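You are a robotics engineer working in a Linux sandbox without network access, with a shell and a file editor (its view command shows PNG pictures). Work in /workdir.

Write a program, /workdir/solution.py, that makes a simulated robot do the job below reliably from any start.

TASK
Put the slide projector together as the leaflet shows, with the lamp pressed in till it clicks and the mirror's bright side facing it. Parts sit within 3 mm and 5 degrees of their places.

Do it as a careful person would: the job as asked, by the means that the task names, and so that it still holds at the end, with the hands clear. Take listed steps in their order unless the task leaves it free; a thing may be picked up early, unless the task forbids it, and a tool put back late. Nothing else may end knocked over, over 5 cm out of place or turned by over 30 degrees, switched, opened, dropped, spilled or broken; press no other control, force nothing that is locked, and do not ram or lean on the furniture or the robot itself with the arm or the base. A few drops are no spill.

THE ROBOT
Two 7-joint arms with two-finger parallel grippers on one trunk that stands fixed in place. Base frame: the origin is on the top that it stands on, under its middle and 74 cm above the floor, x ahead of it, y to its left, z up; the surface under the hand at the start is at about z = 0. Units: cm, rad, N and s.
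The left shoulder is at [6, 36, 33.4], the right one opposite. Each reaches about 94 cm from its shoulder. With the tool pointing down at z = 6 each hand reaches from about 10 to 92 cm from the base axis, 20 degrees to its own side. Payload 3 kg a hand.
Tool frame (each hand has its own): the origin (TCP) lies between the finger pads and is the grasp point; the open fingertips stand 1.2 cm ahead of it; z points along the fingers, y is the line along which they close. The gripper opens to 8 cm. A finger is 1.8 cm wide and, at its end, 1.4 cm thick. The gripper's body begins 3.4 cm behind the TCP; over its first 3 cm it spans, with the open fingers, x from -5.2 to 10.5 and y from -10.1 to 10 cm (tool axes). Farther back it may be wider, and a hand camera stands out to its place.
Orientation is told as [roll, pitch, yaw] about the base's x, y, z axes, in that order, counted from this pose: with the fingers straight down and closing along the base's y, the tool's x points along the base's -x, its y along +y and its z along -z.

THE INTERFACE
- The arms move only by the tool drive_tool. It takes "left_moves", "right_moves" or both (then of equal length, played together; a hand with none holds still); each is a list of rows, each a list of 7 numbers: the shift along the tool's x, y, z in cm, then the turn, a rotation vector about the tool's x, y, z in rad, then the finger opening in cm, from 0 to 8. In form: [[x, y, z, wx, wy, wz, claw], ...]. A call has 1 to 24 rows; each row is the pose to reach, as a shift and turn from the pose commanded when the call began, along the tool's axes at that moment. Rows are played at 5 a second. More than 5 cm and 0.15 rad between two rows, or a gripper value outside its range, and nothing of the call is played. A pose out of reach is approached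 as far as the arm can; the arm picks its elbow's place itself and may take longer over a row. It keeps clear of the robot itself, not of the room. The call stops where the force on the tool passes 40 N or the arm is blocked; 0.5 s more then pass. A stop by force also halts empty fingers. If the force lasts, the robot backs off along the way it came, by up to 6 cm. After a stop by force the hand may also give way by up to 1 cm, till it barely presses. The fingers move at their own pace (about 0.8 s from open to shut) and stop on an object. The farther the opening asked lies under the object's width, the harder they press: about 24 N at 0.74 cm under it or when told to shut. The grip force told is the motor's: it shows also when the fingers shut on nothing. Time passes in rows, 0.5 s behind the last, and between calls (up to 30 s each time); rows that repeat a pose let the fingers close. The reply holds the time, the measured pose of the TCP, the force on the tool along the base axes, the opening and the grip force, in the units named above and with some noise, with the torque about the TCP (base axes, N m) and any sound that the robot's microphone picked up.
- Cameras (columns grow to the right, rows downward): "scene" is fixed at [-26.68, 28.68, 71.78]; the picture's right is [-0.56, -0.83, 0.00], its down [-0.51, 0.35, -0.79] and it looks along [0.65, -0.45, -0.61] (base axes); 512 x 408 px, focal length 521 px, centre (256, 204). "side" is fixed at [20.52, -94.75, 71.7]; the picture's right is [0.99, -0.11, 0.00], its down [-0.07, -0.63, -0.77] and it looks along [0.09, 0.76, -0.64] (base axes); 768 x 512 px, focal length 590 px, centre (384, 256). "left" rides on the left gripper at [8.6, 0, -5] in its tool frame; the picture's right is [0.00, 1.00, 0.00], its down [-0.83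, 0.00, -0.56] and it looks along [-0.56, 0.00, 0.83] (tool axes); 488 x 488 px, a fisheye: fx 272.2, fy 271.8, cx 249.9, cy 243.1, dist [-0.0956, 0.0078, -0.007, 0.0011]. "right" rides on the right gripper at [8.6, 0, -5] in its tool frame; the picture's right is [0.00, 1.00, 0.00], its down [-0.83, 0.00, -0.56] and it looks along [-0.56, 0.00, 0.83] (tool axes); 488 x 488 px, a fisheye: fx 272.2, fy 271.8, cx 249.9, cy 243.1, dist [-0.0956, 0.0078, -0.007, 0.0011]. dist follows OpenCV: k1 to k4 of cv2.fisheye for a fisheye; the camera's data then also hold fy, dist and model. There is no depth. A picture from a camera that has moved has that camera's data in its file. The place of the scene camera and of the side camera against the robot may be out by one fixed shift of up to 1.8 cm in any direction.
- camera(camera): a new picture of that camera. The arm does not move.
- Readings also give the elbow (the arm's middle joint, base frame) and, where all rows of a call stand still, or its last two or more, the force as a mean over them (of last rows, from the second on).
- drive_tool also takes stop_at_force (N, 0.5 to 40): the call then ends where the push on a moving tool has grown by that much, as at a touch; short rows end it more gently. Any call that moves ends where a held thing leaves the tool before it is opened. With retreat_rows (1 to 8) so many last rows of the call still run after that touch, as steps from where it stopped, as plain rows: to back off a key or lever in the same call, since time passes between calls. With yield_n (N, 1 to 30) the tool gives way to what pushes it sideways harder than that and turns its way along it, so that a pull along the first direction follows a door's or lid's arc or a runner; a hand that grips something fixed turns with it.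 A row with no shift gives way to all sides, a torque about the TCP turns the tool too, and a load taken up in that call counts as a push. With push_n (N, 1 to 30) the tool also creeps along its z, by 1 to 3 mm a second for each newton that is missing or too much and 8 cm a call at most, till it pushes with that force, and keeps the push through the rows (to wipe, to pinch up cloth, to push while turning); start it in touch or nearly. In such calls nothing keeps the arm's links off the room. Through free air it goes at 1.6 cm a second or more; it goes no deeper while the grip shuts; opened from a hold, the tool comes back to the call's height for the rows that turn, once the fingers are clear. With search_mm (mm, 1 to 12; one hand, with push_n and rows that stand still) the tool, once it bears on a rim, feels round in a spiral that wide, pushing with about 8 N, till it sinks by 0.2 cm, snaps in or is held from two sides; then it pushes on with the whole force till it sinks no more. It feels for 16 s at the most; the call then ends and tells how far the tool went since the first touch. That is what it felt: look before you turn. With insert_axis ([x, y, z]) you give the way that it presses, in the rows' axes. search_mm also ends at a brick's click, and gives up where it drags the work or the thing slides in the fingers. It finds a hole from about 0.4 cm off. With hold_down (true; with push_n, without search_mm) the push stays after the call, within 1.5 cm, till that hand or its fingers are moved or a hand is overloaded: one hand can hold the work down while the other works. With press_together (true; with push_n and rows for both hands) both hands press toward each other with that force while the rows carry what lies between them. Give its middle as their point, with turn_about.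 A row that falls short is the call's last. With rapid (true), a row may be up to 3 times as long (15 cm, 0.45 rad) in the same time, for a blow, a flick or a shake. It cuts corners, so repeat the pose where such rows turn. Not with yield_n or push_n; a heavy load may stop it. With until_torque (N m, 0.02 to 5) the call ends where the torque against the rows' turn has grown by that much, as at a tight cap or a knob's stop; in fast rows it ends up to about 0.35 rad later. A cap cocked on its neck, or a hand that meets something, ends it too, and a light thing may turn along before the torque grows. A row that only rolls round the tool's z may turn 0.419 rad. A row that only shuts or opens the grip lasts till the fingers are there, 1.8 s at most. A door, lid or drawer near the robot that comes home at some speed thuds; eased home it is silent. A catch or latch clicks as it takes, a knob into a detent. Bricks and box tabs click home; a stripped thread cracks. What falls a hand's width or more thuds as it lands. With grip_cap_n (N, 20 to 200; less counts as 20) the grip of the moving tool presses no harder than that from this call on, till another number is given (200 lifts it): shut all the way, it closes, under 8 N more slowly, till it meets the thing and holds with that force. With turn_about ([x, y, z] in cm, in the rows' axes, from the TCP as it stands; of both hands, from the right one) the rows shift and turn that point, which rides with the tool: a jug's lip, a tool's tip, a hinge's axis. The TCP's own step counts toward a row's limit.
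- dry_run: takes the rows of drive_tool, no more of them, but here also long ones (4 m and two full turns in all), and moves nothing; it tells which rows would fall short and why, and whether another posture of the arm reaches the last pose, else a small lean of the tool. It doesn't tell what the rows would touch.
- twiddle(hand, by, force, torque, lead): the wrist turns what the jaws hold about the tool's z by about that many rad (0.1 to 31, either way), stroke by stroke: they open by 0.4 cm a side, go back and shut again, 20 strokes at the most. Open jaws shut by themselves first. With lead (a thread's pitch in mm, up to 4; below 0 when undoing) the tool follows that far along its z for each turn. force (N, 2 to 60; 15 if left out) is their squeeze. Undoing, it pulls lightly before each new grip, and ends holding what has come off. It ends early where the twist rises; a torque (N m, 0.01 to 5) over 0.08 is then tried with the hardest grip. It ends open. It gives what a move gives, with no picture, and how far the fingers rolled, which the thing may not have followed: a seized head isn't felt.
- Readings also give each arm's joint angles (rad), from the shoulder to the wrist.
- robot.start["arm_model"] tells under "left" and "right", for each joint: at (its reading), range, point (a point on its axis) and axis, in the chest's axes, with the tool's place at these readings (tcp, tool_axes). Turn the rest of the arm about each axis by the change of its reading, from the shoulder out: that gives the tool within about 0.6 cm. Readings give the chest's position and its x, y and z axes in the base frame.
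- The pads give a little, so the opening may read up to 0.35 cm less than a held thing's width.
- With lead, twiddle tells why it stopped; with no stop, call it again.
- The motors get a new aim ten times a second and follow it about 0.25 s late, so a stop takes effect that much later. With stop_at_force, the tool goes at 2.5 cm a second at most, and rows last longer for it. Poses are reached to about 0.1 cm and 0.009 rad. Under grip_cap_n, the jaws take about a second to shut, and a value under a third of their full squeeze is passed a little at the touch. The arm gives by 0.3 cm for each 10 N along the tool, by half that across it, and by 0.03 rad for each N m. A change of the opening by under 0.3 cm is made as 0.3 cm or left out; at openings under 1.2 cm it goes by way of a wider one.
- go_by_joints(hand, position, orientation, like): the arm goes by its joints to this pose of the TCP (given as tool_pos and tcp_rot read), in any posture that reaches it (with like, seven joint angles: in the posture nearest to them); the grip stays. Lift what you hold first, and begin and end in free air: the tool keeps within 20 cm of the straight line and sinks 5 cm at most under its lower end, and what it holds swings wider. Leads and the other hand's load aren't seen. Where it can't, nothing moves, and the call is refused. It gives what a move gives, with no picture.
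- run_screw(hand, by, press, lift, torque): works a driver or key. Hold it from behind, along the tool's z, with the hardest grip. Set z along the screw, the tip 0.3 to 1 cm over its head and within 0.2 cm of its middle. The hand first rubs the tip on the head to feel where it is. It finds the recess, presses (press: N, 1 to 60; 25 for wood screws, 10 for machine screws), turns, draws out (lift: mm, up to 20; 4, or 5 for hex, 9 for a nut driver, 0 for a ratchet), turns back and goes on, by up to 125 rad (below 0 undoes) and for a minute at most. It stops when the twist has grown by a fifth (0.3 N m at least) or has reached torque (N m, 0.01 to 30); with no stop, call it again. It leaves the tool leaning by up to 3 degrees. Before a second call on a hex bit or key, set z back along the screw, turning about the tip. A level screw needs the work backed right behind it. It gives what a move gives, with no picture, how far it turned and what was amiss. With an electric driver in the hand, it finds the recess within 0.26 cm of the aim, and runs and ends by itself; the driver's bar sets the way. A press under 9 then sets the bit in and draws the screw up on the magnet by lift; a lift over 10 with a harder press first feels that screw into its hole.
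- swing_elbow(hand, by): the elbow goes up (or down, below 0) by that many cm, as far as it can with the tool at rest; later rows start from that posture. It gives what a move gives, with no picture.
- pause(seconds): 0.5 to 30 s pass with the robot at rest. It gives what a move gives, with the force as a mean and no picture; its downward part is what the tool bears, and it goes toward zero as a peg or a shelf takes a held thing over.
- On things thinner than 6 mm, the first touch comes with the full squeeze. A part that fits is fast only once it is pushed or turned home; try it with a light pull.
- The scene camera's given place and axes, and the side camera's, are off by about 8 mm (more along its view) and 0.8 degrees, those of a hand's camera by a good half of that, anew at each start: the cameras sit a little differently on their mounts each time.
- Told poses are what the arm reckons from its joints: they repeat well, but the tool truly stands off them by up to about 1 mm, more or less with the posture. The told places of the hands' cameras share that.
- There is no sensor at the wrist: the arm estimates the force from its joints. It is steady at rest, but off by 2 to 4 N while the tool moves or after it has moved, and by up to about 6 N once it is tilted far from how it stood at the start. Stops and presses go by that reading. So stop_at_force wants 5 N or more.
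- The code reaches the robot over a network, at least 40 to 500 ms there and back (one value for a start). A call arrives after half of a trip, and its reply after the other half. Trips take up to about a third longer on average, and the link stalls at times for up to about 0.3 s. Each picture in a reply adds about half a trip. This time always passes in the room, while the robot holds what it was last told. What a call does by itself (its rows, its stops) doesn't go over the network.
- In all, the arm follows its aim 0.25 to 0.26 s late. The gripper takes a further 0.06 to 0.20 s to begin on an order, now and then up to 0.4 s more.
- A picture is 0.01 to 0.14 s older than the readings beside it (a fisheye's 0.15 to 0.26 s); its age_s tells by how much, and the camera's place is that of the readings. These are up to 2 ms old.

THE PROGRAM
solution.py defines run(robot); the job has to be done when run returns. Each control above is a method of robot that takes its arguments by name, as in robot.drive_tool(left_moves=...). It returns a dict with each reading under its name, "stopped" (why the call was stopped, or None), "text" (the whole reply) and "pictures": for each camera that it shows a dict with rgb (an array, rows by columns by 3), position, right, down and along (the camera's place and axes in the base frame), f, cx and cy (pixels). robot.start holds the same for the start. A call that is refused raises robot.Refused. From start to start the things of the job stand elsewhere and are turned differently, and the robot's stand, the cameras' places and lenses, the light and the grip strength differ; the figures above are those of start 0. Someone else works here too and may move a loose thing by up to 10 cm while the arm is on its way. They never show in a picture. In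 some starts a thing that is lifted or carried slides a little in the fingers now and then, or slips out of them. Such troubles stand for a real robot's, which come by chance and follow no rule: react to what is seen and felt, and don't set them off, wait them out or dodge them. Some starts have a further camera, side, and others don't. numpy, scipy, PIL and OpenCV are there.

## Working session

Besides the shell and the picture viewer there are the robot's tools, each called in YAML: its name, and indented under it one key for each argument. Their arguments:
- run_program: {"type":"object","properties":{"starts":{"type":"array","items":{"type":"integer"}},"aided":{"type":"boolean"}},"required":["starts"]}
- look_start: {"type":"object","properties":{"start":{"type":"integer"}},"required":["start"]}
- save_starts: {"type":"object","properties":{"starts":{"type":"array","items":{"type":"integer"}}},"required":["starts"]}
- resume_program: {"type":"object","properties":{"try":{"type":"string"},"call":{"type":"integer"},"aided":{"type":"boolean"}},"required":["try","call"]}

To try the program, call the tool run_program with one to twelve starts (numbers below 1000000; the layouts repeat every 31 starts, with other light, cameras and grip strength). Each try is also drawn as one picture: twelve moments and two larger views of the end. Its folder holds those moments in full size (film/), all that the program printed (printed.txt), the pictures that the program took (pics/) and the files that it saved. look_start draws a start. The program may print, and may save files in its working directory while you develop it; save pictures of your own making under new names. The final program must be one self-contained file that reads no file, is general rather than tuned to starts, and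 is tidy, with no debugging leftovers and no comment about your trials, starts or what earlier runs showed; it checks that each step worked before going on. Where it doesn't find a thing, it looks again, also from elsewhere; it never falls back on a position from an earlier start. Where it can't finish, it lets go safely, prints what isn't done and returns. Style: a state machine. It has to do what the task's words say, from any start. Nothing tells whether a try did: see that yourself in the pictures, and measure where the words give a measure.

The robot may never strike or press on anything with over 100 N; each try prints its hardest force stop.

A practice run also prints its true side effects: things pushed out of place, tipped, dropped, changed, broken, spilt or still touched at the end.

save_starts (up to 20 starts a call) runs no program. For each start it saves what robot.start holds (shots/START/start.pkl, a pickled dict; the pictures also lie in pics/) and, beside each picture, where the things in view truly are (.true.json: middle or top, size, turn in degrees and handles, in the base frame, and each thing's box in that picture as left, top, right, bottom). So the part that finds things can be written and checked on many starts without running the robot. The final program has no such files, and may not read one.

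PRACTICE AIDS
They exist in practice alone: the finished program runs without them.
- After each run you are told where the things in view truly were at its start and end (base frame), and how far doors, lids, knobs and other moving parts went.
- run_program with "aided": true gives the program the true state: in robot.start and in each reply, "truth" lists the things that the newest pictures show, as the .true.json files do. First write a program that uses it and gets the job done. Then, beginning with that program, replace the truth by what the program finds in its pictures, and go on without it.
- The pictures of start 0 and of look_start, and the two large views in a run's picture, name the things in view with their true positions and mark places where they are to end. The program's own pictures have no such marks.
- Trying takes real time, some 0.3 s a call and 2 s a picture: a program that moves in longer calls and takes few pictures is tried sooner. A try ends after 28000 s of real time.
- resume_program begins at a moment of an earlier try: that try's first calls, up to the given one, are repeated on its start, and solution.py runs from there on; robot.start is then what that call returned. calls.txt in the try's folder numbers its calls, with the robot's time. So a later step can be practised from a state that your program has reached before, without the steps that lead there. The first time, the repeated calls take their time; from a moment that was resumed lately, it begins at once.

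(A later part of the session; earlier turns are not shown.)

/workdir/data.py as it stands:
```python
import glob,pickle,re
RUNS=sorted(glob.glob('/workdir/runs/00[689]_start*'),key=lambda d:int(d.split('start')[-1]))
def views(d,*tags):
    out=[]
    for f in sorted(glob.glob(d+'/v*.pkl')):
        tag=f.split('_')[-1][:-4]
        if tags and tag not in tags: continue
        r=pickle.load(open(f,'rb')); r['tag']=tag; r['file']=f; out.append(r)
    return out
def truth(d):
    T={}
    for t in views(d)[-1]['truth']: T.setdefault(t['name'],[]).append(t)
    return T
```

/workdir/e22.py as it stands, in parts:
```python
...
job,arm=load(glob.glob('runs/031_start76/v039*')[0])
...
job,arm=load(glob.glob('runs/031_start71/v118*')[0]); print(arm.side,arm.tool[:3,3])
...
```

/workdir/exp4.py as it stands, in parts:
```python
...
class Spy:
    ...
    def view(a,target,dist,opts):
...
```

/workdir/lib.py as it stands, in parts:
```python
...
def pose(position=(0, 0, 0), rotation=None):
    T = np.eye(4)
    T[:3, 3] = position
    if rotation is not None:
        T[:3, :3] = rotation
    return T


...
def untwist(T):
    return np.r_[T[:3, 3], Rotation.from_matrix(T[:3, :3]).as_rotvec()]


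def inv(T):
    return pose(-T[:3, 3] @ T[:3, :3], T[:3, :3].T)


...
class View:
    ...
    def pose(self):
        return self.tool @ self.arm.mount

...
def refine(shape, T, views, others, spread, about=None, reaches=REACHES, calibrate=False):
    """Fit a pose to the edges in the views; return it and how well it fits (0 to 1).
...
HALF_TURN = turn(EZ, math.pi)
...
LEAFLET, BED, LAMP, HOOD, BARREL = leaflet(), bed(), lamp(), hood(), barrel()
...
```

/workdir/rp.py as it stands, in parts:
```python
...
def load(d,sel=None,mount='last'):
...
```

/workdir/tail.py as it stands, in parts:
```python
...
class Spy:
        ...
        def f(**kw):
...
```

View /workdir/view/sheet.png

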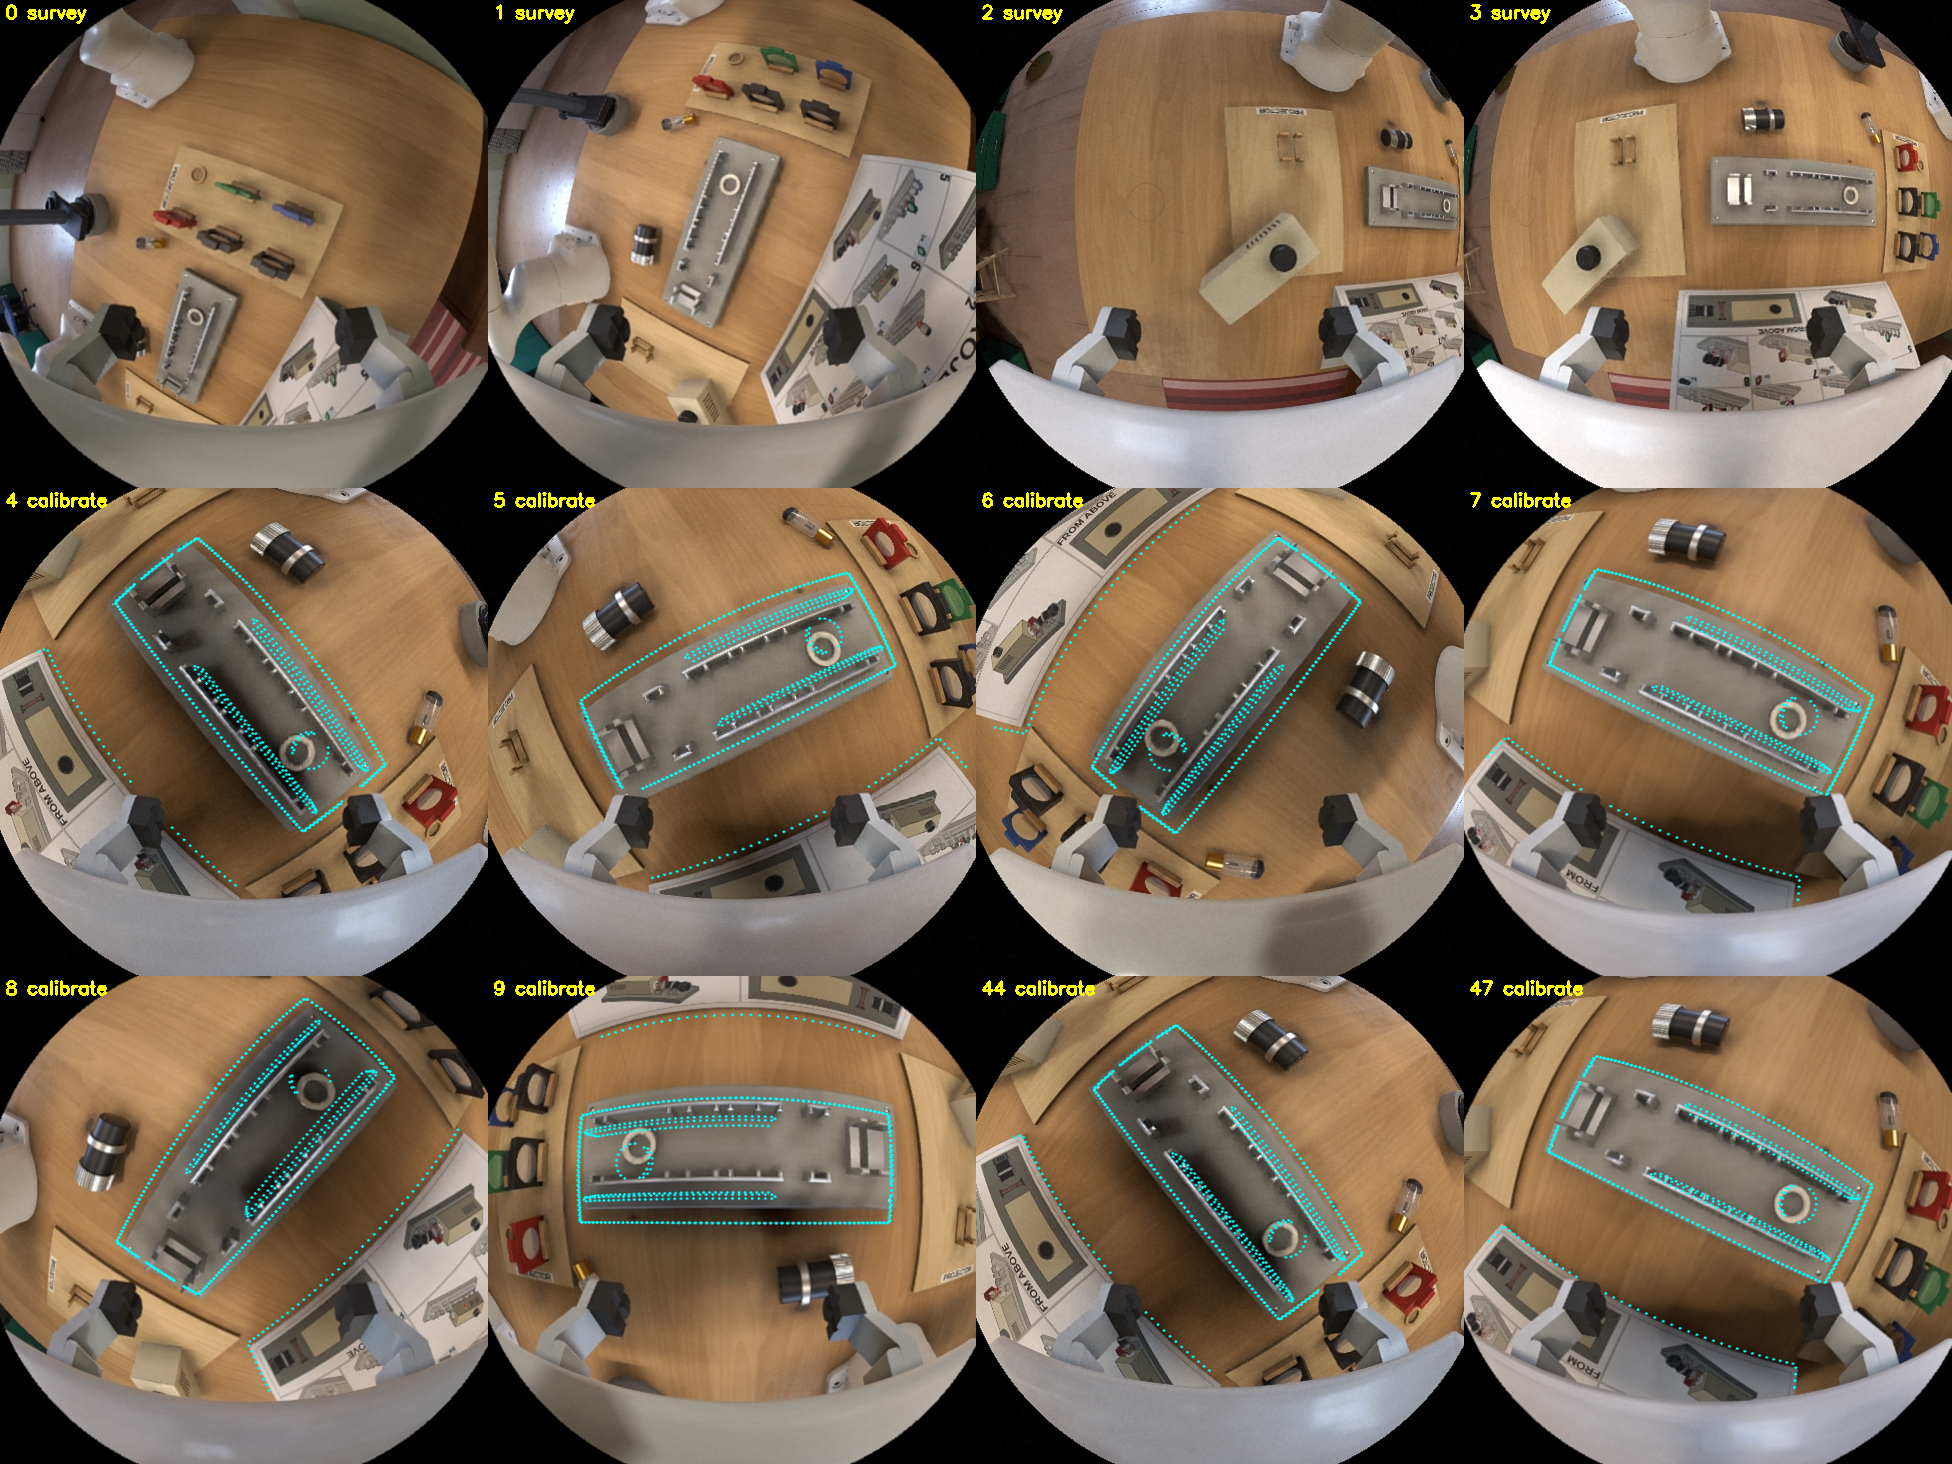

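```bash
cd /workdir && cat dev.py | head -40; cat > e33.py <<'EOF'
# calibration sets: (name, arms, 10 views, leaflet, bed start, true bed xy)
from rp import *
import re
np.set_printoptions(precision=2,suppress=True,linewidth=200)
def sets(pats):
  for pat in pats:
    for d in sorted(glob.glob('runs/'+pat+'*')):
      fs=sorted(glob.glob(d+'/v*.pkl')); tags=[f.split('_')[-1][:-4] for f in fs]
      for k in range(0,len(fs)-9):
        if tags[k:k+10]==['survey']*4+['calibrate']*6:
          A,V=load(d,range(k,k+10),mount=None)
          tr=[t for v in V for t in v.r.get('truth') or [] if t['name']=='projector bed']
          if not tr or np.linalg.norm(V[4].things[1].pose[:2,3]-tr[0]['centre'][:2])>5: continue
          yield d[5:]+'/%d'%k,A,V,V[4].things[0],V[4].things[1],np.array(tr[0]['centre'][:2])
def fit(arm,T,V,leaflet):
    near=[v for v in V[4:] if v.arm is arm]
    arm.mount, spread = arm.told_mount, [1, 1, 0.01, 0.001, 0.001, 0.1]
    T, _ = refine(BED.shape, T, near, [leaflet], spread, reaches=(14, 10, 6, 4), calibrate=True)
    views = [view for view in V if view.arm is arm]
    return refine(BED.shape, T, views, [leaflet], spread, reaches=(4, 2.5, 1.5, 1.5), calibrate=True)
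if __name__=='__main__':
  for name,A,V,leaflet,bed,c in sets(sys.argv[1:]):
    T0=bed.pose if bed.pose[1,0]<0 else bed.pose@HALF_TURN
    out=[]
    for a in A.values():
        T,q=fit(a,T0,V,leaflet); out+=[T[:2,3]-c,'%.2f'%q,untwist(inv(a.told_mount)@a.mount)*[1,1,1,100,100,100]]
    print(name,T0[:2,3]-c,*out,flush=True)
EOF
OMP_NUM_THREADS=1 timeout 500 python e33.py 034 | sed 's/  */ /g; s/\[ /[/g'
```

```text
import lib as S, pickle, numpy as np, cv2, math, time
from lib import *
from data import *
from cam import save, grid
np.set_printoptions(precision=3,suppress=True,linewidth=200)
class FR:
    def __init__(s,n): s.start=pickle.load(open(f'/workdir/shots/{n%31}/start.pkl','rb'))
KINDS=dict(bed=BED,leaflet=LEAFLET,lamp=LAMP,hood=HOOD,barrel=BARREL,mirror=MIRROR,condenser=CONDENSER,filter=FILTER,carrier=CARRIER,hood_board=HOOD_BOARD,glass_board=GLASS_BOARD)
SHAPES={k:v.shape for k,v in KINDS.items()}
def Th(name,T):
    t=Thing(KINDS[name],T); t.name=name; return t
def num(d): return int(d.split('start')[-1])
def session(d,cal=True):
    fr=FR(num(d)); A={k:Arm(fr,k) for k in('left','right')}; A['left'].other,A['right'].other=A['right'],A['left']
    V=[]
    for r in views(d):
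        a=A[r['side']]; a.tool,a.joints,a.width=r['tool'],r['q'],r['width']; a.other.joints=r['oq']; a.other.tool=a.other.chain.tool(r['oq'])
        v=View(a,r['pic']); v.tag=r['tag']; v.side=r['side']; V.append(v)
    if cal:
        M=pickle.load(open('/workdir/mounts.pkl','rb'))[num(d)]
        for k in A: A[k].mount=M[k]
    return A,V
NAMES={'lamp mirror':'mirror','condenser lens':'condenser','heat filter':'filter','slide carrier':'carrier','lens barrel':'barrel','lamp hood':'hood','projector lamp':'lamp','projector leaflet':'leaflet','projector hood board':'hood_board','projector glass board':'glass_board','projector bed':'bed'}
def true_things(d):
    out=[]
    for n,ts in truth(d).items():
        if n not in NAMES: continue
        for t in ts:
            k=NAMES[n]; c=t['centre']; y=math.radians(t['yaw'])
            if k in('bed','hood_board','glass_board'): T=flat(c[0],c[1],0,y)
            elif k=='leaflet': T=flat(c[0],c[1],0,y+math.pi/2)@shift(-9.65)
            elif k=='hood': T=flat(c[0],c[1],c[2]-1.15,y)
            elif k in('barrel','lamp'): T=flat(*c,y)@turn(EY,math.pi/2)
            else: T=flat(c[0],c[1],c[2]-.5,y)
            th=Th(k,T); th.t=t; out.append(th)
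    return out
def overlay(v,items,scale=2,crop=None,reach=0):
    im=cv2.resize(v.rgb.clip(0,255).astype(np.uint8),None,fx=scale,fy=scale,interpolation=cv2.INTER_CUBIC)
    for th in items:
        P,px,ac,col=v.outline(th.kind.shape,th.pose,[o for o in items if o is not th])
034_start101/0 [-0.07 -0.06] [-0.01 0.01] 0.46 [-0.39 -0.4 0.7 -0.06 0.88 -0.48] [0.01 0. ] 0.49 [0.17 0.24 0.49 0.03 0.04 -0.78]
034_start102/0 [-0.11 0.17] [-0.04 -0.07] 0.48 [-0.1 0.16 -0.13 0.19 -1.1 -0.26] [-0.03 -0. ] 0.48 [-0.01 0.5 -0.11 0.03 -0.53 0.12]
034_start103/0 [0.19 -0.05] [-0.02 -0.15] 0.50 [-0.02 0.27 -0.11 0.77 -0.01 -0.49] [-0.08 -0.03] 0.44 [-0.02 -0.68 0.1 -0.01 -0.32 0.56]
034_start104/0 [-0.3 0.36] [-0.04 -0.07] 0.49 [-0.37 0.09 -0.21 -0.21 -0.57 -0.91] [-0.12 -0.09] 0.47 [0.5 0.23 -0.24 -0.27 0.42 0.02]
034_start105/0 [-0.68 0.36] [-0. 0.06] 0.44 [-0.01 0.17 0.31 -0.57 0.77 -0.63] [0.03 0.07] 0.46 [0.25 0.22 -1.18 -0.22 0.3 -0.2 ]
034_start106/0 [0.16 -0.54] [-0.01 -0.03] 0.47 [0.2 -0.33 0.5 -0.78 0.42 -1.29] [-0.02 0.05] 0.45 [0.13 0.1 -0.53 0.28 -0.88 -0.09]
034_start107/0 [-0.03 -0.04] [-0.02 -0.03] 0.47 [-0.04 -0.04 -0.07 0.03 0.06 -0.5 ] [0.01 0.1 ] 0.46 [0.05 -0.14 -0.25 -0.3 -0.16 0.07]
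034_start108/0 [-0.01 0.4 ] [0. -0.01] 0.43 [-0.26 -0.09 -0.45 -0.23 0.18 0.03] [0.02 0.02] 0.47 [-0.01 -0.25 1.25 0.87 0.24 -0.5 ]
034_start109/0 [-1.08 0.75] [-0.73 0.59] 0.36 [0.3 -0.2 -0.19 -0.93 0.04 0.28] [-0.04 -0.04] 0.48 [-0.03 0.54 -0.88 -0.18 0.18 0.39]
034_start109/10 [-0.74 0.5 ] [-0.55 0.4 ] 0.36 [0.39 -0.02 -0.09 -1.15 0.03 0.12] [-0.05 -0.04] 0.45 [0.03 0.4 -0.9 -0.67 0.11 0.44]
034_start109/20 [-0.8 0.15] [-0.54 -0.08] 0.33 [0.73 -0.09 -0.11 -1.4 -0.38 0.23] [-0.05 -0.05] 0.46 [-0.01 0.46 -0.88 -0.47 0.11 0.34]
034_start109/30 [-0.69 0.49] [-0.05 0.04] 0.45 [0.49 0.53 0.15 -1.18 0.27 -0.07] [-0.06 -0.03] 0.46 [-0.03 0.47 -0.86 -0.39 0.17 0.52]
034_start109/40 [-0.56 0.5 ] [-0.05 0.05] 0.45 [0.59 0.61 0.11 -0.89 0.02 -0.11] [-0.04 -0.04] 0.47 [-0.06 0.53 -0.92 -0.23 0.3 0.56]
034_start110/0 [-0.01 -0.78] [-0.01 -0.03] 0.41 [0.26 -0.29 0.21 0.32 0.47 0.83] [0. 0.] 0.45 [0.54 -0.01 -0.84 0.27 -0.11 -0.44]
034_start71/0 [-0.25 0.27] [0.01 -0.02] 0.46 [-0.14 -0.07 0.16 -0.44 0.43 -0.38] [-0.02 -0.02] 0.45 [-0.34 -0.17 0.56 0.03 -0.08 0.27]
034_start76/0 [0.27 -0.49] [-0.04 -0.05] 0.47 [0.26 -0.54 0.35 -0.23 -0.18 0.08] [-0.04 0.01] 0.46 [0.01 -0.32 -0.46 -0.27 -0.1 0.09]
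```

```bash
cd /workdir; ls; wc -l src/*.py; cat e33.py; grep -n "def calibrate" -A75 src/40_job.py
```

```text
ba.py
base.py
c1.py
c2.py
c3.py
c4.py
c5.py
c6.py
c7.py
cal0_left.npy
cal0_left2.npy
cal0_right.npy
cam.py
data.py
dev.py
dr.py
drop_part.py
e1.npy
e1.py
e1.txt
e10.py
e11.py
e12.py
e13.py
e14.py
e15.py
e16.py
e17.py
e18.py
e19.py
e2.py
e20.py
e21.py
e22.py
e23.py
e24.py
e25.py
e26.py
e27.py
e28.py
e29.py
e3.py
e30.py
e31.py
e32.py
e33.py
e4.py
e5.py
e6.py
e7.py
e8.py
e9.py
ed.py
exp1.py
exp2.py
exp3.py
exp4.py
exp5.py
expbase.py
fit.pkl
fitlab.py
gs.py
kin0.py
lay.pkl
lay.py
lg.sh
lib.py
log.txt
ls_true.py
mk.sh
mounts.pkl
o0.txt
o1.txt
p1.py
p2.py
p3.py
p4.py
p5.py
pics
probe.py
probe_rows.pkl
r1.py
raw.py
recal.py
rp.py
runs
sheet.py
shots
solution.py
src
src_old1
src_old2
src_old3
src_old4
src_old5
src_old6
src_old7
st.py
st2.py
start0
sts.py
sv.py
t1.py
t10.py
t11.py
t12.py
t2.py
t3.py
t4.py
t5.py
t6.py
t7.py
t8.py
t9.py
tail.py
tail_d.py
tail_fake.py
tail_t.py
tail_x.py
tints.pkl
tints2.pkl
tk.py
top.py
tp.py
unused.py
variants.py
view
xs.py
   169 src/00_head.py
   122 src/10_kin.py
   373 src/20_vision.py
   212 src/25_things.py
   142 src/28_scene.py
   295 src/30_arm.py
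   152 src/35_plan.py
   485 src/40_job.py
  1950 total
# calibration sets: (name, arms, 10 views, leaflet, bed start, true bed xy)
from rp import *
import re
np.set_printoptions(precision=2,suppress=True,linewidth=200)
def sets(pats):
  for pat in pats:
    for d in sorted(glob.glob('runs/'+pat+'*')):
      fs=sorted(glob.glob(d+'/v*.pkl')); tags=[f.split('_')[-1][:-4] for f in fs]
      for k in range(0,len(fs)-9):
        if tags[k:k+10]==['survey']*4+['calibrate']*6:
          A,V=load(d,range(k,k+10),mount=None)
          tr=[t for v in V for t in v.r.get('truth') or [] if t['name']=='projector bed']
          if not tr or np.linalg.norm(V[4].things[1].pose[:2,3]-tr[0]['centre'][:2])>5: continue
          yield d[5:]+'/%d'%k,A,V,V[4].things[0],V[4].things[1],np.array(tr[0]['centre'][:2])
def fit(arm,T,V,leaflet):
    near=[v for v in V[4:] if v.arm is arm]
    arm.mount, spread = arm.told_mount, [1, 1, 0.01, 0.001, 0.001, 0.1]
    T, _ = refine(BED.shape, T, near, [leaflet], spread, reaches=(14, 10, 6, 4), calibrate=True)
    views = [view for view in V if view.arm is arm]
    return refine(BED.shape, T, views, [leaflet], spread, reaches=(4, 2.5, 1.5, 1.5), calibrate=True)
if __name__=='__main__':
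  for name,A,V,leaflet,bed,c in sets(sys.argv[1:]):
    T0=bed.pose if bed.pose[1,0]<0 else bed.pose@HALF_TURN
    out=[]
    for a in A.values():
        T,q=fit(a,T0,V,leaflet); out+=[T[:2,3]-c,'%.2f'%q,untwist(inv(a.told_mount)@a.mount)*[1,1,1,100,100,100]]
    print(name,T0[:2,3]-c,*out,flush=True)
162:    def calibrate(self):
163-        """Look at the bed from several sides: that tells how it stands and how each camera sits."""
164-        (leaflet, bed), overviews = self.scene.things, list(self.views)
165-        near = {arm: [] for arm in self.arms[::-1]}
166-        for arm, views in near.items():
167-            alike = lambda camera: sum(4 * max(0, 1.4 - gap(camera, view.pose)[1]) ** 2 for view in views)
168-            while len(views) < 3:
169-                views.append(self.look_at(bed.pose[:3, 3] + 3 * EZ, 22, [arm], alike))
170-
171-        def fit(arm, T):
172-            arm.mount, spread = arm.told_mount, [1, 1, 0.01, 0.001, 0.001, 0.1]
173-            T, _ = refine(BED.shape, T, near[arm], [leaflet], spread, reaches=(14, 10, 6, 4), calibrate=True)
174-            views = [view for view in self.views if view.arm is arm]
175-            return refine(BED.shape, T, views, [leaflet], spread, reaches=(4, 2.5, 1.5, 1.5), calibrate=True)
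176-
177-        start = max(bed.pose, bed.pose @ HALF_TURN, key=lambda T: sum(fit(arm, T)[1] for arm in self.arms))
178-        poses, qualities = zip(*(fit(arm, start) for arm in self.arms))
179-        if min(qualities) < 0.3 or gap(*poses)[0] > 0.6:
180-            raise Trouble('the bed does not fit the pictures')
181-        bed.pose = between(*poses, 0.5)
182-        leaflet.pose, _ = refine(LEAFLET.shape, leaflet.pose, overviews, [bed], [1, 1, 0.1, 0.005, 0.005, 0.05],
183-                                 reaches=(6, 4, 2.5, 1.5))
184-        self.bed, self.views = bed, overviews
185-        return self.take_stock
186-
187-    def take_stock(self):
188-        """Find the parts and their boards in the overviews."""
189-        find = lambda kind, area=WORK_AREA: self.scene.find(kind, self.views, area)
190-        find(HOOD)
191-        plates = [plate.pose[:3, 3] for plate in map(find, (MIRROR, FILTER, CARRIER)) if plate]
192-        if plates:
193-            for kind, radius in ((CONDENSER, 15), (CONDENSER, 15), (GLASS_BOARD, 9)):
194-                find(kind, around(np.mean(plates, axis=0), radius))
195-        for kind in (HOOD_BOARD, BARREL, LAMP):
196-            find(kind)
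197-        return self.choose
198-
199-    def seek(self):
200-        """Look for the missing part, first where it was last, then all over; a find must hold from a second side."""
201-        lost = self.part and self.part.kind is self.kind and not self.part.fitted
202-        points = [self.part.pose[:3, 3] * (1, 1, 0)] * 2 if lost else []
203-        points += [self.bed.pose[:3, 3] + (x, y, 0) for y in (25, 0, -25, 45, -45) for x in (10, -8)]
204-        views, place = [], self.bed.pose @ STEPS[self.step][1]
205-        for point in points:
206-            with contextlib.suppress(Trouble):
207-                views = [*views[-1:], self.look_at(point, 28, dislike=self.afresh)]
208-                self.scene.update(views[-1])
209-                found = self.scene.find(self.kind, views, around(point, 24), True, 0.85 * LEAST_MERIT, [place])
210-                if found and self.confirm(found, views):
211-                    return self.choose
212-        self.vain_searches += 1
213-        raise Trouble('it is nowhere to be seen')
214-
215-    # States: planning
216-
217-    def choose(self):
218-        """Take up the next step of the leaflet, and plan the move for its part."""
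219-        if all(self.fitted):
220-            return self.review
221-        parts = self.scene.loose(self.kind)
222-        if len(parts) < sum(kind is self.kind and not done for (kind, _), done in zip(STEPS, self.fitted)):
223-            return self.seek
224-        for self.part in parts:
225-            self.move = self.plan(self.part)
226-            if self.move:
227-                return self.approach
228-        return self.make_room
229-
230-    def make_room(self):
231-        """No grasp reaches the part: set a neighbour aside, or else find out anew how it lies."""
232-        neighbours = [thing for thing in self.scene.loose() if 0 < gap(thing.pose, self.part.pose)[0] < 18]
233-        for neighbour in sorted(neighbours, key=lambda thing: gap(thing.pose, self.part.pose)[0]):
234-            if self.plan(self.part, neighbour):
235-                relay = self.planner(neighbour).relay(neighbour.pose, self.places(neighbour), self.spots())
236-                if relay:
237-                    self.part, self.move = neighbour, relay[1]
```

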